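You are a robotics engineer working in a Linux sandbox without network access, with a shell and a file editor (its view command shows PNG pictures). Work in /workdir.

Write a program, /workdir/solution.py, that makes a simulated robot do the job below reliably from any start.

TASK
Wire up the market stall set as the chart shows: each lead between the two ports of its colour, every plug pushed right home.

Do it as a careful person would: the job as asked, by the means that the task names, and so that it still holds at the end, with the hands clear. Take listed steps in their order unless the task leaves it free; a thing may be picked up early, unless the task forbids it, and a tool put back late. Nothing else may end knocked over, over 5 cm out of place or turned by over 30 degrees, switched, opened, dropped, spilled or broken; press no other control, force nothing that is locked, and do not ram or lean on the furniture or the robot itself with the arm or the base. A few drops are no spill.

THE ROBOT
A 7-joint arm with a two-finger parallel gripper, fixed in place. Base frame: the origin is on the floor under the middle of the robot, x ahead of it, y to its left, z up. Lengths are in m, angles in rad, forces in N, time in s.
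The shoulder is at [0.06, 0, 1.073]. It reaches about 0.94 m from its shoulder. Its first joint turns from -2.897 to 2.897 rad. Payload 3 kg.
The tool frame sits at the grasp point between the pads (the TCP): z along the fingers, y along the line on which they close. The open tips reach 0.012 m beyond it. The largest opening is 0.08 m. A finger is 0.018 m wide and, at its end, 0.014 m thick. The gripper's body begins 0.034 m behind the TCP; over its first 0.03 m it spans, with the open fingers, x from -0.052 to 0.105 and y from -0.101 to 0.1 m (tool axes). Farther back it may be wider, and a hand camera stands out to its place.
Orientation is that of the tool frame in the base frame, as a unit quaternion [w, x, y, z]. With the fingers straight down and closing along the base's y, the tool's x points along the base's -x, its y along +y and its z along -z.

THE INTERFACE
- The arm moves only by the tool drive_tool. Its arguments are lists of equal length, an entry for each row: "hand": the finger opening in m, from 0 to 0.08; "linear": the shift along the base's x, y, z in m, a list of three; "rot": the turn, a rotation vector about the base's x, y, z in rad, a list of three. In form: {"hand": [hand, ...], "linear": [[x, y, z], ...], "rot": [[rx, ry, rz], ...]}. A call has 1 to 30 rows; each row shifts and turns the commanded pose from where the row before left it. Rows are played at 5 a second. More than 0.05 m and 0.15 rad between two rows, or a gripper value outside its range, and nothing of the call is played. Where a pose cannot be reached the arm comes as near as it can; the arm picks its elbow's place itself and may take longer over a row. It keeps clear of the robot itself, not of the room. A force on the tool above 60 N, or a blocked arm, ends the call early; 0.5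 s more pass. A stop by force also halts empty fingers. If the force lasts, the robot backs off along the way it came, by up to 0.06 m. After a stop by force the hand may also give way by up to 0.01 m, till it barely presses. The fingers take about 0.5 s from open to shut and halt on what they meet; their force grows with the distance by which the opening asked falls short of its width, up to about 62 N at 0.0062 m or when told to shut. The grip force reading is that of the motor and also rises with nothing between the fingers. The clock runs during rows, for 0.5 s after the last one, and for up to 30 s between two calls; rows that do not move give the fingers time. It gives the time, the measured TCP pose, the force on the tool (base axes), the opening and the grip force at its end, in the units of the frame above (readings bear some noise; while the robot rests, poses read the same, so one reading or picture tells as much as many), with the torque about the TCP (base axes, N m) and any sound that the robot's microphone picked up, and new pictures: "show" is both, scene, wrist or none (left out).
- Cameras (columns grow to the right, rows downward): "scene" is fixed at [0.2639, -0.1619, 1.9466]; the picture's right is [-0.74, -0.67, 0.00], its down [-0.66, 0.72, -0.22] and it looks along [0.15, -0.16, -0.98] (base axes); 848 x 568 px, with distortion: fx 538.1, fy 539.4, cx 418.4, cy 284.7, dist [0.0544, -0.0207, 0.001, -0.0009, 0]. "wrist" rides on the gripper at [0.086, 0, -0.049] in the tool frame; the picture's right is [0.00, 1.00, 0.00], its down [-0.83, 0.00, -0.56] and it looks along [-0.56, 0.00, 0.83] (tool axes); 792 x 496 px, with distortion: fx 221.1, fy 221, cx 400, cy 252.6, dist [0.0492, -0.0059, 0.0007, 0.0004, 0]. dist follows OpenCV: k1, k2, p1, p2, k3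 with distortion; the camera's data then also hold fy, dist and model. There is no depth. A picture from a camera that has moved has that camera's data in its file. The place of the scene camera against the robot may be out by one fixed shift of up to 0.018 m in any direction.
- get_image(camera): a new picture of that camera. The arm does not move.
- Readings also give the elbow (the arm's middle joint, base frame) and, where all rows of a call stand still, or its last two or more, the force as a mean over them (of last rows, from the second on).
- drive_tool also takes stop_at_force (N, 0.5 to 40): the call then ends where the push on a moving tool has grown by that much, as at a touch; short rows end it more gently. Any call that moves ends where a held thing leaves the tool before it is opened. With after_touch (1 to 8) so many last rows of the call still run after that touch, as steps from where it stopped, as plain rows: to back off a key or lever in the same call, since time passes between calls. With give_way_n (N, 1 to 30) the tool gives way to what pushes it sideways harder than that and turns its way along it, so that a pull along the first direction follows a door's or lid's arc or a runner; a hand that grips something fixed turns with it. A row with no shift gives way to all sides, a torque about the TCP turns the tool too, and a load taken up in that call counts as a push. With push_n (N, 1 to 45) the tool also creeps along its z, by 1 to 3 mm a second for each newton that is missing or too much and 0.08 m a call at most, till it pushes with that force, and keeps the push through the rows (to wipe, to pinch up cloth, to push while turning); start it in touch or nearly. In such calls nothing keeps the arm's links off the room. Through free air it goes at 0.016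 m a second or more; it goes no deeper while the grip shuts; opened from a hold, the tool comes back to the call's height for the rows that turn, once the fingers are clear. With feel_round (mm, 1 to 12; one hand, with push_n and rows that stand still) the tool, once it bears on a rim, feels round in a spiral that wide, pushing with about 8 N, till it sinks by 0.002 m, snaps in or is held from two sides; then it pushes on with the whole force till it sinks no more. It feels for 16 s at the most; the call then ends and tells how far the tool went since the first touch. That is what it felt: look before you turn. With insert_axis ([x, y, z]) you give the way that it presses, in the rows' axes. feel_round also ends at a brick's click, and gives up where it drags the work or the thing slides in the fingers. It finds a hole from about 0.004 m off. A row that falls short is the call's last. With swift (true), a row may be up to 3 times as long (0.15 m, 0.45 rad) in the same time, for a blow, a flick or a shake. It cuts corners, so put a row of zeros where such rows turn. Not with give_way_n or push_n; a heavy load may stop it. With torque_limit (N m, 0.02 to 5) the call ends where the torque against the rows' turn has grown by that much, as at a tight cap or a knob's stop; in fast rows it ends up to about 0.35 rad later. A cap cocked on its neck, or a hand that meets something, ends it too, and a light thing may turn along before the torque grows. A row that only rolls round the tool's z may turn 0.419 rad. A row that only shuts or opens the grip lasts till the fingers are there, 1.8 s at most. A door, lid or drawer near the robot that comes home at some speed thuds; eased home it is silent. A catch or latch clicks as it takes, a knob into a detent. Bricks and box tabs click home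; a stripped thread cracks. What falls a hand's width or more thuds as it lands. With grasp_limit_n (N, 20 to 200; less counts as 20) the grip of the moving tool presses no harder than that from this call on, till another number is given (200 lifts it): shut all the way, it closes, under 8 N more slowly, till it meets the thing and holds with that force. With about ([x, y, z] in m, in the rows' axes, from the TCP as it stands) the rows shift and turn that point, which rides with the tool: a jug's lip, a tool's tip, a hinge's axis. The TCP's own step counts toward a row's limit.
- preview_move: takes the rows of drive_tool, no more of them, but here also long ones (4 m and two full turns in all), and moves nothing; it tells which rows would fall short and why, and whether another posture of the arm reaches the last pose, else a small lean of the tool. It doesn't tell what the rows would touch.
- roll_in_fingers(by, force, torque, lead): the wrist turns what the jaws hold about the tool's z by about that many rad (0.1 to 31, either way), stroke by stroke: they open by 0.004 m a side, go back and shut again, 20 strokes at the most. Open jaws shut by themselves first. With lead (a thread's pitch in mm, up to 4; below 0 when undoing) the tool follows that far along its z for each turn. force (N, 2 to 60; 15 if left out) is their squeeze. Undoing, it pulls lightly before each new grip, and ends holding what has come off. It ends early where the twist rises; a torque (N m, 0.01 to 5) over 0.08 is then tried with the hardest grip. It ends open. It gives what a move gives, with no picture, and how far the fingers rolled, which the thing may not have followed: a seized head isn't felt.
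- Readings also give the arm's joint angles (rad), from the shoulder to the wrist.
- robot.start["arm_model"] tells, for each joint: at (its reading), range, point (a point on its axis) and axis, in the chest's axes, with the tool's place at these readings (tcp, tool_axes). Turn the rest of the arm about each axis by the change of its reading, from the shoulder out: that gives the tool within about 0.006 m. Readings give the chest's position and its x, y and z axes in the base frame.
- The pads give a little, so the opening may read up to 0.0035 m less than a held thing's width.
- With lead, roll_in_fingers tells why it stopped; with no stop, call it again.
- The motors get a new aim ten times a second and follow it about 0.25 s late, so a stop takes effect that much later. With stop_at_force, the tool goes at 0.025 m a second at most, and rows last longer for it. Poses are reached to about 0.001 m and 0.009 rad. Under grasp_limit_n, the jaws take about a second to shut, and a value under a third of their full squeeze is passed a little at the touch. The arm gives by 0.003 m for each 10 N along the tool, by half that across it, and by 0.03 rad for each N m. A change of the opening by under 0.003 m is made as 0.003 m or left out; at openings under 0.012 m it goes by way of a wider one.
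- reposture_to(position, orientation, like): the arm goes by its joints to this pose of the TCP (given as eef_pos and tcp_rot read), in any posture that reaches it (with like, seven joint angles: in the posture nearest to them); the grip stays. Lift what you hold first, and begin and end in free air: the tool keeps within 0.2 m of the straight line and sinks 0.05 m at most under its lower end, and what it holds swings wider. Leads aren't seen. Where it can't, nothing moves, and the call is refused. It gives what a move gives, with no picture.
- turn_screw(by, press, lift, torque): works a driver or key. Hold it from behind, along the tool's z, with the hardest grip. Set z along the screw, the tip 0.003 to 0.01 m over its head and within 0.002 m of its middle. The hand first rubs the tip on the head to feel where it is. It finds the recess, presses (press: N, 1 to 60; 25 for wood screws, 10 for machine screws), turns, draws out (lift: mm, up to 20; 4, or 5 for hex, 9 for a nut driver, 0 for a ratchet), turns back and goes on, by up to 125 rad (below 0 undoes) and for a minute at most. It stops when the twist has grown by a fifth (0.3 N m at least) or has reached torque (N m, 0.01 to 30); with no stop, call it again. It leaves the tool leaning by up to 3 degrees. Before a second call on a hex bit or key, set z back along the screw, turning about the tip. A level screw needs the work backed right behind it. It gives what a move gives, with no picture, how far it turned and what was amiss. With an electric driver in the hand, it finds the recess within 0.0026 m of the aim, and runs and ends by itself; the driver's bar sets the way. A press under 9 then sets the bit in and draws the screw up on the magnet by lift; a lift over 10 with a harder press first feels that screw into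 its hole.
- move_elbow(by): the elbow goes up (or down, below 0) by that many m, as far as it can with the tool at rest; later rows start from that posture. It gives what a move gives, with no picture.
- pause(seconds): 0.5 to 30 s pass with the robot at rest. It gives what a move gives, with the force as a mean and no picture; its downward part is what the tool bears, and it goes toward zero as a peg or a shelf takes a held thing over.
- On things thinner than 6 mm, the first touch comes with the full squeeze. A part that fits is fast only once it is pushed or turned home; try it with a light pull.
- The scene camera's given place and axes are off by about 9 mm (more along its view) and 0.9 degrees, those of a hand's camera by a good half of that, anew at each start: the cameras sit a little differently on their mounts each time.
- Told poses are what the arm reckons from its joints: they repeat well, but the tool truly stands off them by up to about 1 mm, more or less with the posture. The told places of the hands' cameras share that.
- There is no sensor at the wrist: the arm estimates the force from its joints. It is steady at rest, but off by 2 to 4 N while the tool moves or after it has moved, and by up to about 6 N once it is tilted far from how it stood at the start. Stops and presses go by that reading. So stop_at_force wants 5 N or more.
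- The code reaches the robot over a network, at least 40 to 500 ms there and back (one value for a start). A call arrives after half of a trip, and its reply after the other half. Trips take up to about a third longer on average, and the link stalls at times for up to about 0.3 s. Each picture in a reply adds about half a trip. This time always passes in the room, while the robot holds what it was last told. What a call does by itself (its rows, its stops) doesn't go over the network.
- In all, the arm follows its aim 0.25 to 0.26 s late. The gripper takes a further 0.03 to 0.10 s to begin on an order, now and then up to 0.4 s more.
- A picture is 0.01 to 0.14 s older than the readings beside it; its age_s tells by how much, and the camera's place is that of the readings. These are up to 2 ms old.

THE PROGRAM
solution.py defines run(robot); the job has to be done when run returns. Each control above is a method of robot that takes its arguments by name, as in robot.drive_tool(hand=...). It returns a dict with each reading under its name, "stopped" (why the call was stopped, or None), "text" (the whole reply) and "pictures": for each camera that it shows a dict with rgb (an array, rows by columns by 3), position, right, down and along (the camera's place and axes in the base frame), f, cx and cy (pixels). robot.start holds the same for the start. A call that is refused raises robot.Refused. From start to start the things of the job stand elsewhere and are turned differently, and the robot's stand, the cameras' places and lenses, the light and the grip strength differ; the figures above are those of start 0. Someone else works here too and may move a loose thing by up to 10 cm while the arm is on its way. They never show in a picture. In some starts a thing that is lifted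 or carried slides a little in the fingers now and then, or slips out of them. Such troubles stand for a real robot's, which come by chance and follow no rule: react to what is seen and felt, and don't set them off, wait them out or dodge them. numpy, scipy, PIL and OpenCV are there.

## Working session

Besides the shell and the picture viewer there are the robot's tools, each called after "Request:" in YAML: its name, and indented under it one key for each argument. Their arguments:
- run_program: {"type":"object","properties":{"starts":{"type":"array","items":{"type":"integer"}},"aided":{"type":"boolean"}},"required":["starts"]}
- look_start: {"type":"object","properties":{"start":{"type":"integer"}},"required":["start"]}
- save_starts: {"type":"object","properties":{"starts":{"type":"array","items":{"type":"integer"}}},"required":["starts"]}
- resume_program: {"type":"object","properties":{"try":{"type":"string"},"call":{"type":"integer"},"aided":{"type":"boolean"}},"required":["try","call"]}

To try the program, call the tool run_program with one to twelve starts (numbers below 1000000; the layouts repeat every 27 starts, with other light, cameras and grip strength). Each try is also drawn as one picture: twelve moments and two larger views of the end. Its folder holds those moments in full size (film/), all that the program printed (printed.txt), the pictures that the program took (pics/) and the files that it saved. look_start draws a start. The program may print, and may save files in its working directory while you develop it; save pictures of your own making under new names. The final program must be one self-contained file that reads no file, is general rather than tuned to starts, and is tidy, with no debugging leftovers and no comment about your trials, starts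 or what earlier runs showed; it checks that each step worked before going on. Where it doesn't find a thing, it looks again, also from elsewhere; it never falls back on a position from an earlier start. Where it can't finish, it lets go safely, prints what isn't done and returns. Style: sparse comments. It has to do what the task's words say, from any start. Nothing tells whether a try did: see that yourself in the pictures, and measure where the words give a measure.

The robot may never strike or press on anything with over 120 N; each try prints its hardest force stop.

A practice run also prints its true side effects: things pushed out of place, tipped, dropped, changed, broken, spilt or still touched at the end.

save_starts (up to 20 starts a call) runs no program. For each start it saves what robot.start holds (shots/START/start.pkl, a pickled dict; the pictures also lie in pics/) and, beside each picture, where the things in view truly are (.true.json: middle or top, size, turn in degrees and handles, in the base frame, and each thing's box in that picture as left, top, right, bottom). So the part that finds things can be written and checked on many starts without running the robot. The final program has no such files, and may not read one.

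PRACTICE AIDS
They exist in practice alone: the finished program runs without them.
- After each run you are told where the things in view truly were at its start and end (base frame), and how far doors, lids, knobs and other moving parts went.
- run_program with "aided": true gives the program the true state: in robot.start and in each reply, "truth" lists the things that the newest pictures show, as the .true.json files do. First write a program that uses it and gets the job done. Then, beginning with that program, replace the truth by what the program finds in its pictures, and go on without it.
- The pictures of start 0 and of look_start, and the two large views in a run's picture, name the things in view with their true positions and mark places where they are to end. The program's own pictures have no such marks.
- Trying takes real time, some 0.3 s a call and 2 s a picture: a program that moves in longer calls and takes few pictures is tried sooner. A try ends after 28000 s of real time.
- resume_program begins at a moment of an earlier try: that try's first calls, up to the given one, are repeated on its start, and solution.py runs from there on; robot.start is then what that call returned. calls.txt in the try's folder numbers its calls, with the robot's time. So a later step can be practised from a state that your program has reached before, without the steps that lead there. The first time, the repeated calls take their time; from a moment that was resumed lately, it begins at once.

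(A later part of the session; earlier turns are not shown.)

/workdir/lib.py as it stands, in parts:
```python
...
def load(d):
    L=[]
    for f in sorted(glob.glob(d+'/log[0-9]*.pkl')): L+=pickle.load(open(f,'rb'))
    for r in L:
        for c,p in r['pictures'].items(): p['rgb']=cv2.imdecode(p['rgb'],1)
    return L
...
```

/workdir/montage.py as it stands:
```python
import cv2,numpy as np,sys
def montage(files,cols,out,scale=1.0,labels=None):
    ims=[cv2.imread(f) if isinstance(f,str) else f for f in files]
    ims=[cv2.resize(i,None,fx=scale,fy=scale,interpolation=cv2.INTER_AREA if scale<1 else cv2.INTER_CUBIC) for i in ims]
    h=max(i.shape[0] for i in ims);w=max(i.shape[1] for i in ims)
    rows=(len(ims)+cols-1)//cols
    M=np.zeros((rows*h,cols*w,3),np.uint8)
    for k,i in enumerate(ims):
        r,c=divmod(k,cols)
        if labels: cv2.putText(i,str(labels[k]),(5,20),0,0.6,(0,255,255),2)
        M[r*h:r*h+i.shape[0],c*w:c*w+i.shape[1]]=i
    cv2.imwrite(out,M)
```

```bash
cd /workdir && awk '/== red 0/{c++} c==1' runs/056_start2027/dbg.txt | cut -c1-150 | sed -n 1,70p; grep -n -B3 -A12 "^push" runs/056_start2027/dbg.txt | cut -c1-150 | head -30
```

```text
== red 0 t=129
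   #24 t=154.3 [ 0.6038 -0.2143  0.8616] err [0.1 0.1 0.2] F [-0.91  3.14 -0.23] w 0.0798 0.1 P  
  plugs y[-56. -69.] 1 m1.00 y[ -54. -155.] 1 m1.00 r[ -94. -285.] 25 m1.00 r[-131. -207.] 25 m0.94
  port 9
   #25 t=159.0 [ 0.6186 -0.2616  0.8227] err [-0.4  0.   0.3] F [1.25 1.98 1.83] w 0.0398 0.1 P  
  plug [ -94.3 -284.8    0.5] [24.8  1.7 -1.6] 1.0
  grips D4 D4 trace 20
   preview every row is in reach
   #26 t=161.0 [ 0.6196 -0.2612  0.7817] err [ 0.1 -0.  -1. ] F [-0.8  3.   2.4] w 0.0189 0.1   
   #27 t=162.4 [ 0.6199 -0.2612  0.7631] err [ 0.5 -0.  -0.1] F [0.4 2.6 2.3] w 0.0189 0.1   
   #28 t=164.0 [ 0.6198 -0.2613  0.763 ] err [ 0.4 -0.1 -0.2] F [0.51 2.82 2.18] w 0.0113 23.9   
   #29 t=170.6 [ 0.6905 -0.2898  0.8329] err [-0.   0.1 -0.1] F [1.18 0.86 1.53] w 0.0113 24.0 P  
  sight [[0.24, -0.43]] [[-1.6, 0.6, -0.0]]
  held [ 0.07 -0.33  0.95] [ 0.  -0.1] 0.56
   #30 t=175.2 [ 0.7384 -0.3443  0.7945] err [-0.4  0.3 -0.3] F [-1.3  1.5  3.8] w 0.0113 24.0   
   #31 t=176.2 [ 0.7437 -0.3453  0.7946] err [-0.3  0.4 -0.4] F [0.1 0.7 2.7] w 0.0113 24.2   
      d=-3.0 [-3.   0.2 -0.1] 1.0 0.3 -1.2 
   #32 t=177.3 [ 0.748  -0.3463  0.7942] err [-0.6  0.3 -0.9] F [-0.2  1.   2.2] w 0.0113 24.0   
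      d=1.7 [ 1.4 -0.1 -0.6] 0.3 -0.2 0.5 
   #33 t=178.1 [ 0.7494 -0.347   0.7953] err [-0.8 -0.1  0.2] F [-2.9  2.   1.4] w 0.0113 24.4   
      d=3.4 [ 2.9 -0.5  0.5] 3.2 -0.8 1.3 
   #34 t=178.9 [ 0.7506 -0.3468  0.7952] err [-1.3  0.4  0.1] F [-5.2  3.2  1.8] w 0.0113 24.0   
      d=5.1 [ 4.  -0.1  0.3] 5.7 -1.5 0.9 
   #35 t=179.8 [ 0.7517 -0.3469  0.795 ] err [-2.1  0.7 -0.1] F [-8.8  4.1  2.5] w 0.0113 23.6   
      d=7.0 [5.1 0.1 0.2] 9.4 -1.8 0.2 
   #36 t=180.6 [ 0.7521 -0.347   0.7951] err [-2.9  0.8  0. ] F [-11.7   4.4   2.8] w 0.0113 23.9   
      d=8.2 [5.5 0.1 0.2] 12.3 -1.6 -0.1 
   #37 t=181.8 [ 0.7526 -0.3455  0.7933] err [-2.   0.8  0.4] F [-7.4  4.1  2. ] w 0.0113 24.2   
      d=8.2 [6.4 0.3 0.4] 8.0 -2.1 0.7 
   #38 t=183.0 [ 0.7551 -0.3471  0.7952] err [-2.4  1.1  0.1] F [-12.    5.5   2.9] w 0.0113 24.2   
      d=10.8 [8.5 0.5 0.4] 12.7 -2.6 -0.2 
   #39 t=183.8 [ 0.7565 -0.3472  0.7952] err [-2.2  1.2  0.1] F [-9.   5.4  2. ] w 0.0113 24.1   
      d=12.0 [9.9 0.7 0.4] 9.8 -3.1 0.7 
   #40 t=184.6 [ 0.758  -0.3474  0.7955] err [-2.8  1.4  0.4] F [-10.8   5.3   2.7] w 0.0113 23.8   
      d=14.1 [11.4  0.7  0.7] 11.5 -2.6 0.0 
   #41 t=185.6 [ 0.7575 -0.347   0.7953] err [ 0.1 -0.3  0.2] F [-1.3  1.2  2.2] w 0.0113 24.0   
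      d=10.4 [10.9  0.8  0.6] 1.5 -0.3 0.5 
   #42 t=186.4 [ 0.7575 -0.3473  0.7953] err [0.6 2.3 0.2] F [-0.9  4.4  2.4] w 0.0113 24.1   
      d=10.4 [10.9  0.7  0.7] 1.6 -3.5 0.3 
   #43 t=187.2 [ 0.7574 -0.3472  0.7952] err [0.2 0.9 0.1] F [-1.1  3.9  2.3] w 0.0113 24.4   
      d=10.4 [10.8  0.7  0.6] 1.7 -2.9 0.4 
   #44 t=188.0 [ 0.7574 -0.3471  0.7952] err [0.  0.1 0. ] F [-1.6  2.4  2.1] w 0.0113 24.3   
   #45 t=189.4 [ 0.7574 -0.3471  0.7953] err [-0.   0.1  0.1] F [-1.93  1.61  2.05] w 0.0202 0.0   
   #46 t=191.1 [ 0.7434 -0.368   0.8306] err [0.3 0.1 0.1] F [0.2 1.2 1.4] w 0.0202 0.0   
   #47 t=201.0 [ 0.6953 -0.2742  0.8858] err [ 0.1  0.2 -0.5] F [ 0.33  2.16 -0.26] w 0.0603 0.1 P  
   #48 t=207.7 [ 0.7342 -0.3987  0.8863] err [ 0.1  0.3 -0. ] F [-0.52  4.54  2.15] w 0.0603 0.0 P  
  seat red 4.9 m1.00 1.00 [-4.9 -0.1  0.3]
   #49 t=213.1 [ 0.7177 -0.3511  0.8125] err [ 0.2  0.3 -0.1] F [0.41 2.46 2.43] w 0.0223 0.1 P  
   #50 t=215.2 [ 0.7387 -0.3402  0.791 ] err [ 0.4  0.7 -0.2] F [-1.2  1.6  2.4] w 0.0223 0.1   
   #51 t=216.6 [ 0.7386 -0.3402  0.791 ] err [ 0.3  0.7 -0.2] F [-1.09  1.59  2.39] w 0.0085 0.0   
   #52 t=218.6 [ 0.7133 -0.336   0.7913] err [-0.4  0.5  0.1] F [-0.2  1.1  2.2] w 0.0085 0.5   
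   #53 t=220.0 [ 0.7133 -0.3364  0.7914] err [-0.4  0.1  0.2] F [-0.44  1.29  1.92] w 0.0175 0.1   
   #54 t=221.3 [ 0.6994 -0.3571  0.8263] err [-0.   0.3 -0.2] F [0.6 0.5 2.4] w 0.0175 0.0   
   #55 t=229.7 [ 0.7007 -0.274   0.8854] err [-0.6  0.2 -0.9] F [0.69 4.06 1.21] w 0.0598 0.0 P  
   #56 t=236.4 [ 0.7396 -0.399   0.8862] err [-0.5 -0.1 -0.1] F [ 0.3   2.21 -0.19] w 0.0598 0.1 P  
  seat red 4.7 m1.00 1.00 [-4.7  0.1 -0.2]
   #57 t=241.9 [ 0.7177 -0.3511  0.8119] err [ 0.   0.1 -0.2] F [0.03 1.44 1.66] w 0.0216 0.1 P  
   #58 t=244.0 [ 0.7383 -0.3413  0.7903] err [-0.2 -0.6 -0.4] F [-0.8  0.6  1.2] w 0.0216 0.1   
   #59 t=245.4 [ 0.7381 -0.3408  0.7904] err [-0.4 -0.1 -0.3] F [-1.63  1.24  2.88] w 0.0074 0.0   
   #60 t=247.4 [ 0.7137 -0.3364  0.7903] err [-0.2 -0.1 -0.4] F [0.4 1.4 2.6] w 0.0074 0.0   
   #61 t=248.8 [ 0.7139 -0.3361  0.7902] err [-0.   0.2 -0.5] F [0.6  1.96 2.6 ] w 0.0163 0.1   
   #62 t=250.0 [ 0.6997 -0.3567  0.8258] err [ 0.1  0.5 -0.2] F [1.  1.6 3. ] w 0.0163 0.1   
   #63 t=258.4 [ 0.7005 -0.2742  0.8859] err [-0.8  0.  -0.4] F [ 0.62  1.62 -0.85] w 0.0598 0.1 P  
   #64 t=265.1 [ 0.7399 -0.3984  0.8857] err [-0.2  0.5 -0.6] F [-0.1   1.89  1.56] w 0.0598 0.1 P  
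  seat red 4.9 m1.00 1.00 [-4.7  0.2 -0.6]
   #65 t=270.5 [ 0.7183 -0.3507  0.8113] err [ 0.5  0.3 -0.4] F [-0.08  2.12  1.57] w 0.0219 0.1 P  
   #66 t=272.6 [ 0.7388 -0.3404  0.7906] err [0.2 0.1 0.3] F [-2.9  0.9  2.3] w 0.0219 0.2   
   #67 t=274.0 [ 0.7381 -0.3404  0.7904] err [-0.5  0.1  0.1] F [-2.54  1.35  1.78] w 0.0076 0.1   
   #68 t=276.0 [ 0.7142 -0.3361  0.7903] err [0.2 0.  0. ] F [-0.9  3.1  1.3] w 0.0076 0.3   
   #69 t=277.4 [ 0.7141 -0.3363  0.7902] err [ 0.1 -0.2 -0.1] F [-0.85  2.84  1.33] w 0.0166 0.0   
16-cal [-0.00036086  0.00578838 -0.00418181 -0.00418466  0.00073709  0.00648446] [4, 8, 5, 7, 10, 8, 7, 7, 3, 5] [(21, 137), (119, 95), (-20, 52), (32
17-loose orange 4 [-40.9 452.   40.1] 5.011372080867471
18-loose red 3 [  56.7 -332.7   39.6] -15.322607918753592
19:push battery 0.03 -0.45 -0.103 10.221362290606617
20-   #15 t=74.1 [ 0.7127 -0.3793  0.8139] err [0.7 0.5 0.3] F [1.6 1.4 3. ] w 0.0299 0.1   
21-   #16 t=75.9 [ 0.7311 -0.3888  0.8131] err [-2.3 -0.5 -0.5] F [-6.5  2.6  3.2] w 0.0297 0.1   
22-   #17 t=81.4 [ 0.7522 -0.432   0.8154] err [-2.1 -1.   1.3] F [-5.7  3.1  4.2] w 0.0294 0.1   
23-   #18 t=82.8 [ 0.7379 -0.4267  0.8152] err [-0.3 -0.2 -0.2] F [0.4 2.3 3. ] w 0.0299 0.1   
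24-   #19 t=87.0 [ 0.716  -0.3726  0.8458] err [-0.4  0.3 -0.2] F [0.87 0.93 1.3 ] w 0.0798 0.0 P  
25-loose red 1 [  64.5 -358.5   41. ] -3.6974817013300374
26-   #20 t=91.9 [ 0.6598 -0.3085  0.8475] err [0.1 0.6 0.1] F [-0.46  0.53  1.82] w 0.0798 0.1 P  
27-loose red 2 [  66.6 -357.7   40. ] -3.7458791551073936
28-   #21 t=99.0 [ 0.5372 -0.2918  0.9061] err [ 0.5  0.3 -0.3] F [ 1.03  3.11 -0.01] w 0.0798 0.1 P  
29-  plugs y[ -54. -154.] 1 m1.00 r[ -94. -285.] 24 m1.00 r[-130. -206.] 26 m0.98
30-   #22 t=113.9 [0.5726 0.0361 0.906 ] err [ 0.1  0.2 -0.4] F [1.6  3.11 0.91] w 0.0798 0.0 P  
31-  plugs g[-96.  78.] 15 m1.00 y[ -55. -155.] 0 m1.00 y[-56. -69.] 0 m1.00 g[-76.  -5.] 13 m0.98
```

```bash
cd /workdir && f=runs/056_start2032/dbg.txt; sed -n 16,175p $f | cut -c1-135 | grep -v "^      d=" | sed 's/ err / /; s/  */ /g'
```

```text
cal [-0.00132634 0.00711603 0.00311064 0.0018036 0.00302639 0.00132417] [5, 11, 8, 5, 6, 8, 8, 9, 6] [(17, 144), (219, 101), (118
loose orange 5 [-47.1 436.3 41. ] 4.232054702665032
 #15 t=70.6 [ 0.4315 -0.5081 1.0721] [-0.1 -0. 0. ] F [ 1.11 -0.2 -0.46] w 0.0801 0.0 P 
handle 0.765171229839325 -32.00000000000001 [ 0.18805796 -0.39085372 0.158 ]
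 #16 t=83.2 [ 0.5074 -0.4017 0.8321] [-0.1 0.3 0.3] F [ 0.97 0.71 -0.4 ] w 0.0801 0.1 P 
 #17 t=86.9 [ 0.5014 -0.3463 0.8322] [-0.1 0.4 0.4] F [-0.22 -1.42 0.55] w 0.0801 0.0 P 
 #18 t=89.8 [ 0.5365 -0.3322 0.8318] [ 0.3 -0.1 -0. ] F [ 0.45 -0.86 0.04] w 0.0801 0.1 P 
 #19 t=94.5 [ 0.5132 -0.4101 0.8322] [0.4 0.6 0.4] F [-0.28 -0.38 -1.16] w 0.0801 0.1 P 
 #20 t=100.8 [ 0.5121 -0.2914 0.8316] [-0. -0.3 -0.2] F [-0.18 -1.73 0.02] w 0.0801 0.2 P 
 #21 t=105.7 [ 0.5075 -0.377 0.832 ] [-0.2 -0.2 0.2] F [ 0.51 0. -0.1 ] w 0.0801 0.0 P 
 #22 t=118.6 [ 0.4317 -0.5078 1.0722] [0.1 0.3 0.1] F [ 0.44 -1.27 -1.4 ] w 0.0801 0.1 P 
handle 0.7622974514961243 -32.00000000000001 [ 0.18805796 -0.39085372 0.158 ]
slide 0.0 -0.04 32.0856365273261
 preview every row is in reach
 #23 t=127.5 [ 0.6252 -0.6101 0.9441] [ 0. 0.3 -0.5] F [ 0.9 -1.4 0. ] w 0.0451 0.1 
 #24 t=130.6 [ 0.6349 -0.6328 0.8898] [ 0.2 0.1 -0. ] F [ 0.4 -0.9 0.5] w 0.0451 0.1 
 #25 t=132.2 [ 0.6352 -0.6335 0.89 ] [ 0.5 -0.6 0.2] F [ 2.32 -3.21 0.32] w 0.0139 22.4 
 #26 t=137.1 [ 0.6277 -0.6503 0.8897] [ 3. 5. -6.1] F [ 3.66 10.25 -8.42] w 0.0219 22.5 
 #27 t=138.7 [ 0.6276 -0.6504 0.8897] [-0.1 -0.1 -0.1] F [-0.2 2.3 -0.7] w 0.0218 22.2 
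 #28 t=140.0 [ 0.6277 -0.6504 0.8899] [ 0. -0.1 0.1] F [ 0.48 1.11 -1.22] w 0.0447 0.1 
 #29 t=145.1 [ 0.3905 -0.4791 1.0123] [-0.2 0.4 0.2] F [ 0.1 -1.3 -1. ] w 0.0447 0.0 
 #30 t=154.7 [ 0.4791 -0.524 0.8321] [0.1 0. 0.3] F [ 1.03 -0.65 -0.76] w 0.0797 0.0 P 
loose red 1 [ 92.7 -312.5 39.6] -24.265353759807645
 #31 t=161.8 [ 0.4948 -0.3833 0.832 ] [-0. -0.2 0.6] F [ 0.47 -2.19 -0.58] w 0.0797 0.1 P 
loose red 1 [ 92.7 -312.5 39.6] -24.265353759807645
 #32 t=164.1 [ 0.5112 -0.3712 0.8314] [-0.2 -0.2 -0. ] F [ 0.59 -1.28 -1.14] w 0.0797 0.1 P 
loose red 1 [ 92.7 -312.5 39.6] -24.265353759807645
 #33 t=168.7 [ 0.4898 -0.4475 0.832 ] [-0.1 -0.1 0.6] F [ 0.82 -0.88 -0.21] w 0.0797 0.1 P 
loose red 2 [ 93.4 -312.1 39.3] -24.374469154723243
 #34 t=180.4 [ 0.4312 -0.508 1.0723] [-0.4 0.1 0.2] F [ 0.37 0.5 -0.03] w 0.0797 0.1 P 
handle 0.7308410406112671 -26.0 [ 0.19305796 -0.40485372 0.158 ]
slide -0.02 -0.02 24.064227395494576
 preview every row is in reach
 #35 t=187.1 [ 0.6189 -0.6251 0.9439] [-0. 0.8 -0.7] F [ 1.2 -0.4 -0.1] w 0.0447 0.0 
 #36 t=190.0 [ 0.6306 -0.6471 0.8902] [-0.2 0.2 0.4] F [-0.5 -1.3 0.1] w 0.0447 0.1 
 #37 t=191.6 [ 0.6311 -0.6476 0.8905] [ 0.3 -0.3 0.7] F [ 0.69 -3.87 0.36] w 0.0139 21.8 
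 #38 t=196.7 [ 0.6157 -0.6448 0.8925] [ 3.3 -0.8 -3.3] F [13.26 -9.07 -5.87] w 0.0199 22.0 
 #39 t=198.1 [ 0.6157 -0.6448 0.8925] [0. 0. 2.7] F [1.5 0.8 4.4] w 0.0197 21.5 
 #40 t=199.8 [ 0.6157 -0.6448 0.8926] [ 0. -0. 2.8] F [ 1.81 -1.15 0.34] w 0.0454 0.1 
 #41 t=204.8 [ 0.3904 -0.4791 1.0121] [-0.3 0.4 0. ] F [ 0.6 -1.2 -0.2] w 0.0454 0.0 
 #42 t=214.2 [ 0.4707 -0.5143 0.8317] [ 0.2 0.2 -0.1] F [ 0.94 -0.19 0.81] w 0.0801 0.1 P 
loose red 1 [ 68.6 -326.6 41.8] -20.727116020378098
 #43 t=220.3 [ 0.488 -0.3991 0.8337] [0.6 0. 0.1] F [ 1.89 -1.16 0.93] w 0.0801 0.0 P 
loose red 1 [ 68.6 -326.6 41.8] -20.727116020378098
 #44 t=222.5 [ 0.4831 -0.3798 0.8338] [-0.3 -0.1 0.2] F [ 0.85 -1.45 -0.19] w 0.0801 0.0 P 
loose red 1 [ 68.6 -326.6 41.8] -20.727116020378098
 #45 t=227.1 [ 0.4667 -0.4575 0.8336] [ 0. -0.2 -0. ] F [ 1.56 -0.76 -0.42] w 0.0801 0.1 P 
loose red 2 [ 74.3 -323.4 39.6] -21.421104236511013
 #46 t=238.6 [ 0.4316 -0.5083 1.0722] [-0. -0.2 0.1] F [ 0.83 -0.16 -0.37] w 0.0801 0.0 P 
handle 0.7387335300445557 -22.0 [ 0.18105796 -0.40985372 0.158 ]
slide -0.01 -0.01 20.053522829578814
 preview every row is in reach
 #47 t=244.4 [ 0.605 -0.6242 0.9447] [ 0.2 -0.2 0.1] F [-0.3 -1.2 -0.7] w 0.0451 0.0 
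 #48 t=247.4 [ 0.6177 -0.6442 0.8894] [-0.4 0.3 -0.4] F [ 0.8 -0.9 -0.2] w 0.0451 0.1 
 #49 t=249.1 [ 0.6178 -0.6444 0.8897] [-0.3 0.1 -0.1] F [ 0.89 -1.08 -0.27] w 0.0139 21.2 
 #50 t=253.2 [ 0.6178 -0.64 0.8952] [ 6. -0.2 -0.6] F [15.28 -5.57 -7.15] w 0.0189 21.9 
 #51 t=254.8 [ 0.6204 -0.6419 0.8924] [ 2.6 -1.9 2.6] F [ 6.3 -4. -2. ] w 0.0184 22.7 
 #52 t=256.5 [ 0.6197 -0.6421 0.8926] [ 1.9 -2.1 2.8] F [ 0.35 0.21 -0.74] w 0.0451 0.0 
 #53 t=261.5 [ 0.3903 -0.4791 1.0121] [-0.4 0.4 0. ] F [ 0.6 -2.1 -0.8] w 0.0451 0.1 
 #54 t=270.9 [ 0.4731 -0.5086 0.8318] [-0.2 0.3 -0. ] F [0.75 0.29 0.23] w 0.0801 0.0 P 
loose red 1 [ 73.5 -326.3 38.8] -17.9755604495007
 #55 t=276.6 [ 0.4886 -0.4027 0.8307] [0.2 0.1 0. ] F [ 0.39 -1.69 0.33] w 0.0801 0.1 P 
loose red 1 [ 73.5 -326.3 38.8] -17.9755604495007
 #56 t=278.8 [ 0.4813 -0.387 0.8308] [-0. -0.2 0.1] F [ 1.31 -0.3 0.56] w 0.0801 0.1 P 
loose red 2 [ 70.6 -327.8 40. ] -17.254653972771127
 #57 t=285.6 [ 0.3639 -0.3692 0.8914] [ 0.1 0.2 -0.4] F [ 1.17 -0.49 -0.99] w 0.0801 0.1 P 
 plugs y[-164. -155.] -9 m1.00 r[-171. -196.] -12 m1.00
 #58 t=300.4 [ 0.5525 -0.0992 0.8914] [-0.3 -0.3 -0.4] F [ 1.01 -1.24 0.13] w 0.0801 0.1 P 
 plugs g[-130. 139.] -34 m1.00 y[-164. -152.] -10 m1.00 y[-156. -67.] -6 m1.00 r[-157. -110.] -10 m1.00 g[-177. 68.] -34 m0.99
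 #59 t=315.5 [0.7417 0.172 0.8919] [-0.2 0.4 0.1] F [ 1.05 -0.62 0.74] w 0.0801 0.1 P 
 plugs o[-173. 422.] 20 m1.00 b[-143. 194.] -6 m1.00 b[-131. 279.] -7 m1.00 o[-155. 335.] 24 m0.98
== orange 0 t=316
 #60 t=320.1 [0.7744 0.2078 0.8466] [-0.1 -0.1 -0.2] F [-0.07 0.37 0.09] w 0.0801 0.1 P 
 plugs o[-155. 335.] 24 m1.00 o[-174. 422.] 19 m1.00 b[-144. 194.] -6 m1.00 b[-131. 279.] -7 m1.00
 port 0
 #61 t=324.3 [0.7904 0.2446 0.8095] [0.1 0.3 0.1] F [ 1.61 -0.81 0.37] w 0.0399 0.1 P 
 plug [-173.7 422.4 -0.3] [18.4 1.9 -2.3] 0.89
 grips D4 D4 trace 16
 preview every row is in reach
 #62 t=326.3 [0.7868 0.2462 0.7687] [0. 0.2 0.5] F [ 1.4 -0.5 0.4] w 0.0219 0.0 
 #63 t=327.8 [0.7871 0.2456 0.7475] [ 0.3 -0.2 -0.5] F [ 1.2 -1.2 0.9] w 0.0219 0.0 
 #64 t=329.4 [0.7868 0.2459 0.748 ] [ 0. 0.1 -0. ] F [ 0.78 -1.18 0.47] w 0.0143 21.9 
 #65 t=336.1 [0.8355 0.181 0.8177] [ 0.3 -0.1 0.2] F [ 0.61 0.77 -0.32] w 0.0143 22.3 P 
 sight [[0.26, -0.46]] [[-2.3, -0.3, 0.2]]
 held [-0.09 -0.17 0.19] [0. 0.4] 0.25
 #66 t=339.7 [0.8704 0.2069 0.7813] [ 0. -0.1 0.3] F [ 0.8 -0.7 0.3] w 0.0143 21.9 
 #67 t=340.7 [0.8745 0.2053 0.7806] [-0.3 0.6 -0.3] F [ 0.6 -0.4 0.3] w 0.0143 21.8 
 #68 t=341.6 [0.8791 0.201 0.7812] [ 0.1 -0.7 -0.2] F [ 0.4 -0.3 -0.3] w 0.0143 21.5 
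 #69 t=342.4 [0.8804 0.2007 0.7811] [-0.1 -0.2 -0.3] F [ 0.3 -0.6 -0.3] w 0.0143 21.7 
 #70 t=343.1 [0.8821 0.2005 0.7818] [-0.6 0.9 0.4] F [-0.7 0.6 0.3] w 0.0143 22.5 
 #71 t=343.9 [0.8842 0.1993 0.7818] [-0.8 1.1 0.4] F [-3.2 1.2 -0.5] w 0.0143 21.6 
 #72 t=344.6 [0.8858 0.1982 0.7819] [-1.2 1.2 0.5] F [-3.5 1.9 -0.9] w 0.0143 22.2 
 #73 t=345.4 [0.8873 0.1978 0.7818] [-1.6 1.9 0.4] F [-6.5 2.5 -0.4] w 0.0143 22.5 
 #74 t=346.1 [0.8877 0.198 0.7818] [-2.3 2.8 0.4] F [-9.5 2.6 0.4] w 0.0143 22.3 
 #75 t=346.9 [0.8882 0.198 0.7819] [-2.9 3.4 0.5] F [-13. 3. 1.] w 0.0143 22.2 
 #76 t=348.1 [0.8883 0.1978 0.7788] [-2.1 3.3 0.6] F [-8.4 4.5 2.3] w 0.0143 21.6 
 #77 t=349.9 [0.8897 0.1966 0.7826] [-2. 2.8 -1.4] F [-5.2 4.2 -2.4] w 0.0143 22.6 
 #78 t=351.0 [0.8908 0.1962 0.7808] [-2.6 3.4 -0.6] F [-7. 4.4 -0.1] w 0.0143 21.6 {'heard': 'snap'}
 #79 t=351.8 [0.892 0.1955 0.7809] [-3.1 3.7 -0.5] F [-10.4 4.9 -0.5] w 0.0143 21.7 
 #80 t=352.5 [0.892 0.1955 0.7808] [ 0. 0. -0.1] F [ 0.8 0.7 -0.6] w 0.0143 22.0 
 #81 t=353.9 [0.8919 0.1956 0.7807] [-0.1 0.1 -0.2] F [ 0.97 -0.42 -0.44] w 0.0233 0.0 
 #82 t=355.0 [0.8826 0.2015 0.8268] [ 0.1 0.4 -0.8] F [ 1.5 0.2 -0.4] w 0.0233 0.1 
== orange 0 t=355
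 #83 t=363.1 [0.7314 0.1303 0.8466] [ 0.1 0.1 -0.2] F [ 0.06 -0.11 0.07] w 0.0801 0.1 P 
 plugs b[-144. 194.] -6 m1.00 b[-131. 279.] -9 m1.00 g[-129. 139.] -34 m0.99 o[-146. 331.] 20 m0.96
 port 1
push drawer 0.01 0.0 -0.05 1.6266940555764693
 #84 t=371.1 [0.8694 0.1777 0.8005] [-0.1 0.2 0. ] F [ 0.2 -0.3 0.7] w 0.0301 0.1 
 #85 t=372.9 [0.8881 0.1682 0.8012] [-1.2 2.4 0.7] F [-4.8 2.8 1.7] w 0.0301 0.1 
 #86 t=375.0 [0.888 0.1664 0.8002] [0. 0. 0.] F [ 1.8 -1.1 0.4] w 0.0301 0.1 stopped in row 7: the force on the tool passed it
 #87 t=377.0 [0.8882 0.1671 0.8016] [-7.4 10.2 1.1] F [-23.9 12.5 1.4] w 0.0294 0.0 
 #88 t=378.2 [0.8898 0.1647 0.8013] [0. 0. 0.] F [-13.7 3. 9. ] w 0.0303 0.4 stopped in row 4: the force on the tool passed
 #89 t=379.9 [0.8896 0.1645 0.8013] [-6. 7.6 0.8] F [-21.8 9.9 4. ] w 0.0298 0.0 
 #90 t=381.7 [0.8771 0.1721 0.8007] [ 0.4 -0.1 -0.6] F [ 1.5 -0.5 -0.7] w 0.0301 0.1 
 #91 t=386.5 [0.8492 0.2122 0.8721] [ 0.2 0.2 -0.7] F [ 0.95 -1.47 -0.49] w 0.0602 0.1 P 
 #92 t=390.8 [0.8467 0.139 0.8716] [ 0.2 0.1 -1.2] F [ 1.2 0.48 -0.55] w 0.0602 0.0 P 
 seat orange -0.5 m1.00 1.00 [ 0.5 0.3 -0.2]
push drawer 0.006 0.0 -0.05 0.9760164333458816
 #93 t=395.6 [0.8726 0.1719 0.7997] [ 0.6 0.2 -0.8] F [ 0.5 0. -0.7] w 0.0301 0.0 
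 #94 t=397.3 [0.8885 0.1619 0.7997] [-3.3 1.8 -0.8] F [-11.9 1.2 0.3] w 0.0308 1.3 
 #95 t=398.9 [0.8899 0.1598 0.7999] [-8.3 6.4 -1.4] F [-26.9 6.6 0.3] w 0.0309 2.1 
 #96 t=400.0 [0.891 0.1559 0.7989] [0. 0. 0.] F [ 0.8 -1.8 -0.4] w 0.0301 0.0 stopped in row 3: the force on the tool passed it
 #97 t=401.2 [0.8909 0.1586 0.7998] [-4. 3.4 -0.7] F [-13.8 0.4 -0.5] w 0.0311 2.0 
 #98 t=402.3 [0.8912 0.1585 0.7999] [-7.7 6.7 -1.3] F [-23.4 4.7 -1. ] w 0.0309 2.3 
 #99 t=404.1 [0.8783 0.1675 0.8004] [0.1 1.4 0.5] F [ 1.7 -0.2 -0.4] w 0.0301 0.0 
 #100 t=409.1 [0.8415 0.2059 0.8735] [0.1 1.8 0.7] F [ 0.25 -0.88 -0.97] w 0.0602 0.1 P 
 #101 t=413.3 [0.8495 0.1342 0.873 ] [0.2 1.5 0.2] F [ 0.51 -0.84 -1.02] w 0.0602 0.1 P 
 seat orange -0.4 m1.00 0.99 [ 0.4 0.2 -0.3]
== orange 1 t=413
 #102 t=419.6 [0.7372 0.1241 0.8475] [0.4 2.1 0.7] F [ 0.73 -0.33 -1.12] w 0.0801 0.1 P 
 plugs o[-146. 331.] 20 m1.00 b[-144. 194.] -6 m1.00 b[-131. 279.] -9 m1.00 g[-129. 139.] -34 m0.99
 port 1
 #103 t=423.9 [0.7609 0.1531 0.81 ] [-0.5 -0.8 0.6] F [ 1.04 -1.02 -1.06] w 0.0399 0.2 P 
 plug [-146. 331.7 0.4] [18.2 1. -4.6] 0.88
 grips D4 D4 trace 18
 preview every row is in reach
 #104 t=425.8 [0.7578 0.1553 0.7681] [ 0.3 -0.6 -0.1] F [ 1.3 -0.4 0.1] w 0.0219 0.0 
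 #105 t=427.2 [0.7571 0.1564 0.7486] [-0.1 -0.1 0.3] F [ 2.4 -0.3 0.4] w 0.0219 0.1 
 #106 t=428.7 [0.7573 0.1564 0.7482] [ 0.1 -0.1 -0.1] F [ 1.83 -0.28 -0.08] w 0.0143 22.3 
 #107 t=435.4 [0.8335 0.1367 0.8165] [-0.1 -1.1 -0.1] F [ 0.23 -1.27 0.15] w 0.0143 21.6 P 
 sight [[0.29, 0.2], [0.22, 0.21]] [[1.8, -0.1, -0.2]]
 held [-0.1 0.7 1.71] [ 0. -1.] 0.47
 #108 t=439.3 [0.8408 0.0832 0.7803] [-0.4 -0.9 -0.5] F [ 0.8 -0.9 0.4] w 0.0143 22.0 
 #109 t=440.2 [0.8459 0.0814 0.7809] [ 0.1 -0.7 -0.5] F [ 0.1 -0.7 -0.4] w 0.0143 21.6 
 #110 t=441.2 [0.8492 0.0787 0.7814] [-0.1 -0.8 0. ] F [-1. -0.2 -0.5] w 0.0143 22.1 
```

View /workdir/runs/056_start2032/film.png

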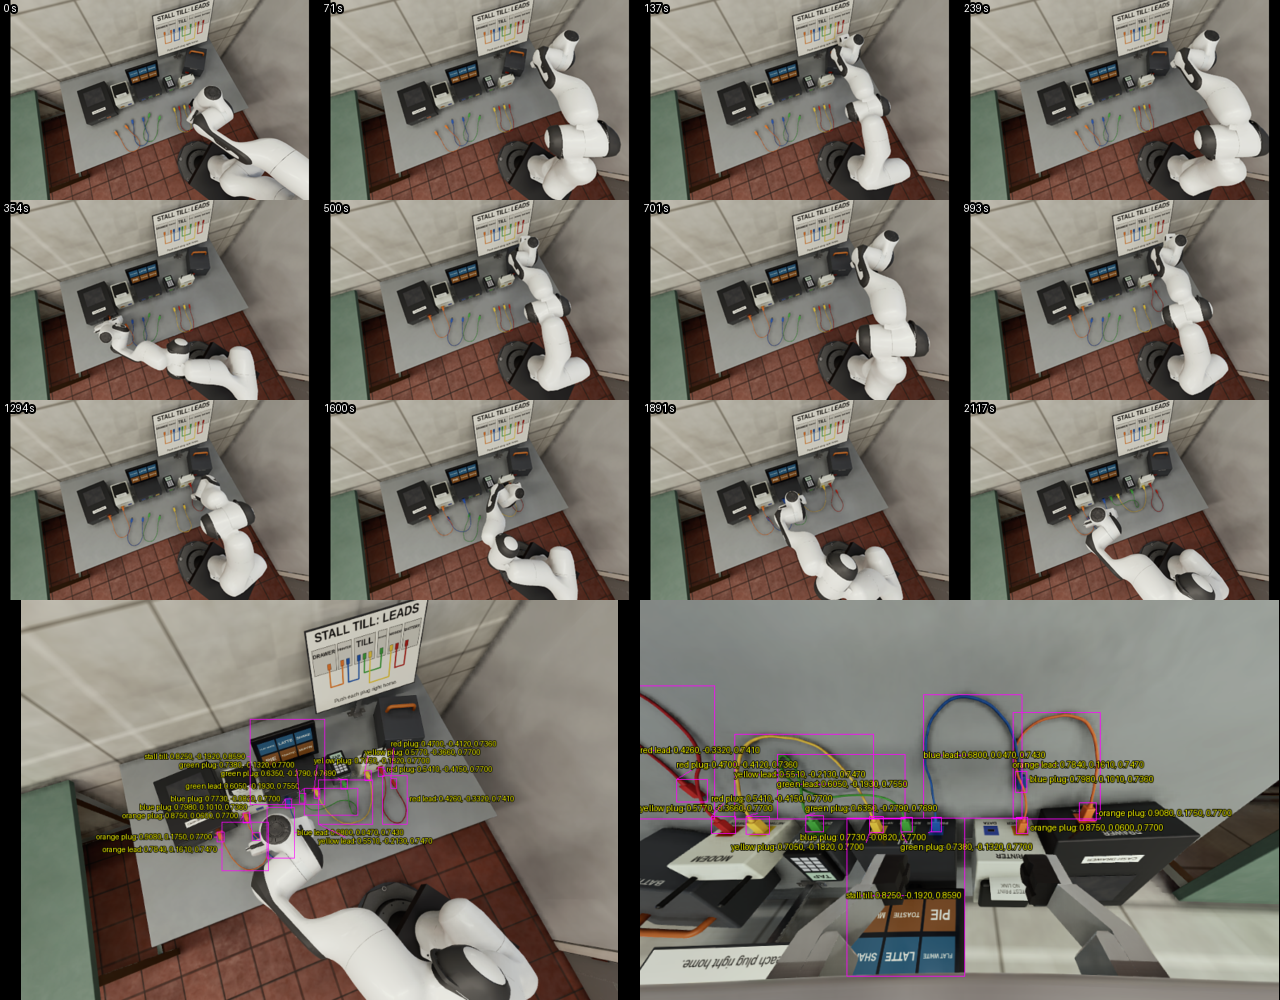

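```bash
cd /workdir && cat > t54.py <<'E'
from lib import *
d='runs/056_start2032'
L=[]
for f in sorted(glob.glob(d+'/log[0-9]*.pkl')): L+=pickle.load(open(f,'rb'))
for i in (86,88,96): print(L[i]['stopped'],L[i]['wrist_torque'])
for i in (87,89,95,98): print(L[i]['wrist_force'],L[i]['wrist_torque'],L[i]['joint angles'])
E
python t54.py; grep -h "grip_force\|XX" /dev/null; for d in runs/05[256]_*; do echo -n "${d#runs/}:"; grep -o " w 0.0[01][0-9]* [0-9.]*" $d/dbg.txt | awk '{if($3>m)m=$3}END{printf m" "}'; done; echo; awk '/#288 /{c++} c==1' runs/056_start2032/dbg.txt | cut -c1-130 | sed -n 1,24p; cat src/35_plugs.py
```

```text
stopped in row 7: the force on the tool passed its limit at 60 N (the readings are from after the stop); the commanded pose is now the measured one [0.04, 0.23, -0.06]
stopped in row 4: the force on the tool passed its limit at 66 N (the readings are from after the stop); the commanded pose is now the measured one [-0.22, 0.17, -0.31]
stopped in row 3: the force on the tool passed its limit at 60 N (the readings are from after the stop); the commanded pose is now the measured one [0.18, 0.11, 0.08]
[-23.9, 12.5, 1.4] [0.16, 0.08, -0.78] [0.653, 1.297, -0.663, 1.169, 0.166, 0.264, 0.826]
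[-21.8, 9.9, 4.0] [-0.04, 0.01, -0.64] [0.649, 1.302, -0.667, 1.162, 0.162, 0.264, 0.829]
[-26.9, 6.6, 0.3] [0.08, 0.17, -0.87] [0.646, 1.306, -0.67, 1.159, 0.148, 0.274, 0.859]
[-23.4, 4.7, -1.0] [0.16, 0.17, -0.88] [0.628, 1.297, -0.646, 1.157, 0.143, 0.265, 0.827]
052_start2025:31.8 052_start2026:30.9 052_start2028:33.2 052_start2029:24.9 052_start2030:35.9 052_start2031:29.8 052_start2033:46.4 052_start2034:36.0 052_start2035:33.1 052_start2036:33.6 052_start2037:28.7 052_start2042:28.9 055_start1020:35.0 055_start2025:31.0 055_start2033:46.6 055_start2035:32.7 056_start2027:24.7 056_start2032:22.8 056_start2038:36.3 056_start2039:28.9 056_start2040:32.7 056_start2041:30.2 056_start2043:33.7 056_start2044:23.7 056_start2045:32.8 056_start2046:34.2 056_start2047:30.7 056_start2051:32.4 
   #288 t=1168.7 [ 0.4349 -0.4343  0.8471] err [-0.8 -0.2  0.3] F [ 0.27  0.44 -0.98] w 0.0796 0.1 P  
  plugs r[ -74. -297.] 5 m0.97
  port 9
   #289 t=1172.9 [ 0.4618 -0.3991  0.8076] err [ 0.2 -0.3 -0.2] F [ 0.73 -1.42  0.12] w 0.0396 0.0 P  
  plug [ -74.5 -297.1   -0.2] [5.9 1.9 3.4] 0.99
  grips D4 D4 trace 17
   preview every row is in reach
   #290 t=1174.9 [ 0.4612 -0.4     0.7679] err [-0.7 -0.6 -0.3] F [ 0.  -0.5  1.1] w 0.0185 0.1   
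   #291 t=1176.3 [ 0.4625 -0.3994  0.7481] err [-0.1 -0.6 -0.2] F [0.  0.1 1.8] w 0.0185 0.0   
   #292 t=1177.8 [ 0.4624 -0.3994  0.7481] err [-0.2 -0.6 -0.2] F [-0.03  0.14  2.1 ] w 0.0112 22.1   
   #293 t=1183.4 [ 0.5119 -0.3973  0.8176] err [-0.1 -0.3  0.5] F [ 0.29 -0.53 -0.3 ] w 0.0112 22.4 P  
  sight [[-0.77, 0.41]] [[-1.9, -0.4, 0.8]]
  held [-0.03 -0.05 -0.53] [-0.1 -1.4] 1.0
  FAIL
  SHIFTb [ -88. -322.]
   #294 t=1189.0 [ 0.4474 -0.4194  0.7699] err [-0.5 -1.   0.2] F [ 0.4 -0.4  1.2] w 0.0112 22.6   
   #295 t=1190.5 [ 0.4475 -0.4189  0.7494] err [-0.4 -0.5 -0.3] F [ 0.7 -0.6  0.3] w 0.0112 22.1   
   #296 t=1191.9 [ 0.4474 -0.419   0.7494] err [-0.5 -0.6 -0.3] F [ 0.75 -0.61  0.45] w 0.0202 0.0   
   #297 t=1193.0 [ 0.4385 -0.4128  0.7969] err [-0.8 -0.4  0.1] F [ 0.6 -0.3 -0.1] w 0.0202 0.1   
   #298 t=1198.5 [ 0.4953 -0.484   0.8302] err [-0.2 -0.3 -0.7] F [-0.5   0.08 -0.31] w 0.0797 0.1 P  
loose red 1 [  56.8 -340.    40. ] -15.913827488915986
   #299 t=1203.2 [ 0.4807 -0.4172  0.8312] err [-0.2 -0.4 -0.6] F [ 0.46 -1.72 -0.26] w 0.0797 0.0 P  
loose red 2 [  58.1 -339.8   39.4] -15.48450222221112
== red 3 t=1203
CORNERS = lattice(*[(-0.5, 0.5)] * 3)
# doubt in a plug's place (along its own axes) and in its angles
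FLAT = (0.01, 0.01, 0.0005, 0.3, 0.02, 0.02)
LYING = (0.01, 0.01, 0.002, 0.3, 0.06, 0.06)
HELD = (0.0005, 0.002, 0.003, 0.002, 0.01, 0.06)
SEATED = (0.005, 0.002, 0.001, 0.03, 0.02, 0.05)
PRINTED = (0.005, 0.002, 0.0005, 0.03, 0.001, 0.001)


class Plug:
    """A plug's body, or another box of its colour: its middle, and its yaw, pitch and roll."""

    def __init__(self, colour, place, angles, size=None):
        self.colour, self.kind = colour, KINDS[colour]
        self.place, self.angles = np.array(place, float), np.array(angles, float)
        self.yaw, self.axes = self.angles[0], frame(*angles)
        self.size = np.array([BODY, self.kind.width, self.kind.height]) if size is None else size
        self.match = 0.0

    def at(self, along):
        """The point of the axis that lies so far ahead of the body's rear end."""
        return self.place + np.multiply.outer(np.subtract(along, BODY / 2), self.axes[:, 0])

    def corners(self, grown=0.0):
        return self.place + (CORNERS * (self.size + 2 * grown)) @ self.axes.T

    def gap(self, points):
        return box_gap((points - self.place) @ self.axes, (-self.size / 2, self.size / 2 + [self.kind.nose, 0, 0]))

    def is_at(self, other):
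        return self.gap(other.place[None]) < 0.004

    def tail(self, grown=0.0):
        return self.at(-0.008) + (CORNERS * (np.array([0.016, 0.005, 0.004]) + 2 * grown)) @ self.axes.T


def fill_hull(image, points, value):
    cv2.fillConvexPoly(image, cv2.convexHull(np.int32(np.round(points * 16))), value, shift=4)


def outline(view, plug, covers):
    """Points of the silhouette that no cover hides, as weights on the corners, and the outward normals there."""
    uv = view.project(plug.corners())
    hull = cv2.convexHull(np.float32(uv), returnPoints=False).ravel()
    weights, normals = [], []
    for a, b in zip(hull, np.roll(hull, -1)):
        length = np.linalg.norm(uv[b] - uv[a])
        normal = np.array([uv[b, 1] - uv[a, 1], uv[a, 0] - uv[b, 0]]) / max(length, 1e-6)
        for share in np.linspace(0.12, 0.88, min(int(0.75 * length), 40)):
            weights.append((1 - share) * np.eye(8)[a] + share * np.eye(8)[b])
            normals.append(normal * np.sign(normal @ (uv[a] - uv.mean(0))))
    weights, normals = np.reshape(weights, (-1, 8)), np.reshape(normals, (-1, 2))
    clear = view.shows(weights @ uv, 4)
    for cover in covers:
        hull = cv2.convexHull(np.float32(view.project(cover)))
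        clear &= np.array([cv2.pointPolygonTest(hull, tuple(p), False) < 0 for p in weights @ uv + 1.5 * normals], bool)
    return weights[clear], normals[clear]


def fit_plug(plug, views, slack, covers=()):
    """Fits the body's silhouette to the views."""
    def posed(x):
        return Plug(plug.colour, plug.place + plug.axes @ x[:3], plug.angles + x[3:6], plug.size)

    def misfit(x):
        corners = posed(x).corners(x[6] - BEVEL)
        return np.concatenate([((view.project(w @ corners) - uv) * n).sum(1) for view, w, n, uv in edges])

    x, scale = np.zeros(7), np.r_[slack, 0.0002]
    tints = [view.tint(plug.colour, view.project(plug.corners())) for view in views]
    for reach in (4, 3, 2.5, 2.5):
        edges, count, now = [], 0, posed(x)
        for view, tint in zip(views, tints):
            weights, normals = outline(view, now, [now.tail(0.0012), *covers])
            uv = view.project(weights @ now.corners(x[6] - BEVEL))
            offset, inner, outer = edge_offsets(tint, uv, normals, reach)
            good = (inner > 0.25) & (np.abs(outer) < 0.35 * inner)
            edges.append((view, weights[good], normals[good], (uv + offset[:, None] * normals)[good]))
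            count += len(uv)
        x = least_squares(lambda x: np.r_[misfit(x), np.tile(x / scale, 9) / 3], x, x_scale=scale,
                          loss="soft_l1", f_scale=0.4, max_nfev=6).x
    fitted = posed(x)
    fitted.match = (np.abs(misfit(x)) < 0.8).sum() / max(count, 20)
    fitted.grown = x[6]  #DBG
    return fitted


def fit_seated(port, views):
    """The port's patch and the plug in it, each fitted where the other does not adjoin it."""
    angles = [port.yaw, 0, 0]
    patch = Plug(port.colour, port.place, angles, PATCH + 2 * BEVEL)
    guesses = (Plug(port.colour, port.at(ahead - BODY / 2), [port.yaw, 0, port.roll]) for ahead in (0, -0.005, -0.01, 0.005))
    plug = max((fit_plug(guess, views, SEATED, [patch.corners(0.001)]) for guess in guesses), key=lambda fit: fit.match)
    covers = [plug.corners(0.001), plug.tail(0.001)]
    patch = max((fit_plug(Plug(port.colour, place, angles, patch.size), views, PRINTED, covers)
                 for place in (port.place, plug.at(BODY))), key=lambda fit: fit.match)
    return patch, plug


def seek_port(port, views):
    """Roughly where a port with a plug in it has got to, as told by their colour."""
    coloured = np.r_[lattice([0], (-0.4, 0, 0.4), (0, 0.4)) * PATCH, lattice(np.arange(-0.05, 0, 0.008), [0], [0])]
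    bare = np.r_[lattice([0], (-0.62, 0.62), (0, 0.3)), lattice([0], (-0.3, 0, 0.3), [0.65])] * PATCH
    places = port.place + lattice(*[np.arange(-0.06, 0.06, 0.002)] * 2, [0])
    guesses = []
    for yaw in port.yaw + np.arange(-0.4, 0.41, 0.05):
        score = sum(sign * sample(view.leads[port.colour], view.project(places[:, None] + points @ frame(yaw).T)).mean(1)
                    for view in views for sign, points in ((1, coloured), (-1, bare)))
        guesses.append((score.max(), yaw, score.argmax()))
    _, yaw, best = max(guesses)
    return port.moved(places[best], yaw)


def spot_plugs(view, ground):
    """The plugs that lie on a grid of table points 1 mm apart."""
    uv = view.project(ground + 0.006 * UP)
    masks = {colour: sample(mask, uv) for colour, mask in view.leads.items()}
    bare = 1 - sum(masks.values())
    across = np.column_stack([ground[0, 1] - ground[0, 0], ground[1, 0] - ground[0, 0]]) * 1e6
    plugs = []
    for colour, mask in masks.items():
        bulk = cv2.GaussianBlur(mask, (0, 0), 5) * (cv2.blur(mask, (61, 61)) < 0.5)
        for _ in range(5):
            _, peak, _, cell = cv2.minMaxLoc(bulk)
            if peak < 0.45:
                break
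            cv2.circle(bulk, cell, 22, 0, -1)
            own, empty = (cv2.getRectSubPix(image, (91, 91), cell) for image in (mask, bare))
            place = ground[cell[::-1]] + KINDS[colour].height / 2 * UP
            guesses = []
            for yaw in np.arange(24) * np.pi / 12:
                plug = Plug(colour, place, [yaw, 0, 0])
                shape = np.zeros((71, 71), np.float32)
                for part in (plug.corners(), plug.tail()):
                    rays = part - view.place
                    flat = view.place + rays * (ground[0, 0, 2] + 0.006 - view.place[2]) / rays[:, 2:]
                    fill_hull(shape, (flat - place) @ across + 35, 1)
                score = (cv2.matchTemplate(own - empty, shape, cv2.TM_CCORR)
                         - cv2.matchTemplate(own, cv2.dilate(shape, disc(5)) - shape, cv2.TM_CCORR)) / shape.sum()
                _, best, _, shift = cv2.minMaxLoc(score)
                guesses.append((best, yaw, shift))
            score, yaw, shift = max(guesses)
            if score < 0.4:
                continue
            plug = Plug(colour, place + across @ np.subtract(shift, 10) * 1e-6, [yaw, 0, 0])
            plug = fit_plug(plug, [view], FLAT)
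            beyond = np.arange(0.002, 0.03, 0.002)
            wide = cv2.dilate(view.leads[colour], disc(2))
            behind, ahead = (sample(wide, view.project(plug.at(along))).sum() for along in (-beyond, BODY + beyond))
            if ahead > behind + 3:
                plug = fit_plug(Plug(colour, plug.place, [plug.yaw + np.pi, 0, 0]), [view], FLAT)
            plug.score = score  #DBG
            if plug.match > 0.45:
                plugs.append(plug)
    plugs.sort(key=lambda plug: -plug.match)
    return [p for i, p in enumerate(plugs) if not any(q.is_at(p) for q in plugs[:i])]


def overlaps(view, ground):
    """Pairs of leads of which the first lies over the second, and so cuts it in two in the picture."""
    def pieces(mask, bridge=0):
        return (np.bincount(cv2.connectedComponents(mask | bridge)[1][mask > 0]) > 60).sum()

    uv = view.project(ground + CABLE * UP)
    masks = {colour: np.uint8(sample(mask, uv) > 0.3) for colour, mask in view.leads.items()}
    for upper, lower in itertools.permutations(masks, 2):
        bridge = cv2.dilate(masks[lower], disc(9)) & cv2.dilate(cv2.erode(masks[upper], disc(1)), disc(3))
        if pieces(masks[lower], bridge) < pieces(masks[lower]):
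            yield upper, lower


def trace_cable(view, plug, level):
    """Points 6 mm apart along the cable behind a plug, each with the heading towards the plug."""
    own = cv2.GaussianBlur(view.leads[plug.colour], (0, 0), 1.5)
    image = own + 0.25 * (sum(view.leads.values()) - view.leads[plug.colour])
    point, yaw, trace = plug.at(-0.01), plug.yaw, []
    for _ in range(20):
        bends = np.linspace(-0.4, 0.4, 17)
        sag = 0.15 * (level + CABLE / 2 - point[2])
        steps = np.array([sag * UP - 0.006 * heading(yaw + bend) for bend in bends])
        scores = sample(image, view.project(point + np.multiply.outer([0.7, 1.0, 1.5, 2.0], steps))).mean(0)
        best = np.argmax(scores - 0.2 * np.abs(bends))
        if scores[best] < 0.2:
            break
        point, yaw = point + steps[best], yaw + bends[best]
        trace.append((point, yaw))
    return trace


def lead_layers(view, colour, own):
    """A layer for each lead and a last one for them all; -1 marks where the own boxes of one lead hide the view."""
    hidden = np.zeros(view.rgb.shape[:2], np.uint8)
    for corners in own:
        if ((corners - view.place) @ view.axes[:, 2]).min() > 0.01:
            fill_hull(hidden, view.project(corners), 1)
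    others = [layer for other, layer in view.leads.items() if other != colour]
    return np.dstack(others + [np.where(hidden, -1, layer) for layer in (view.leads[colour], sum(view.leads.values()))])
```

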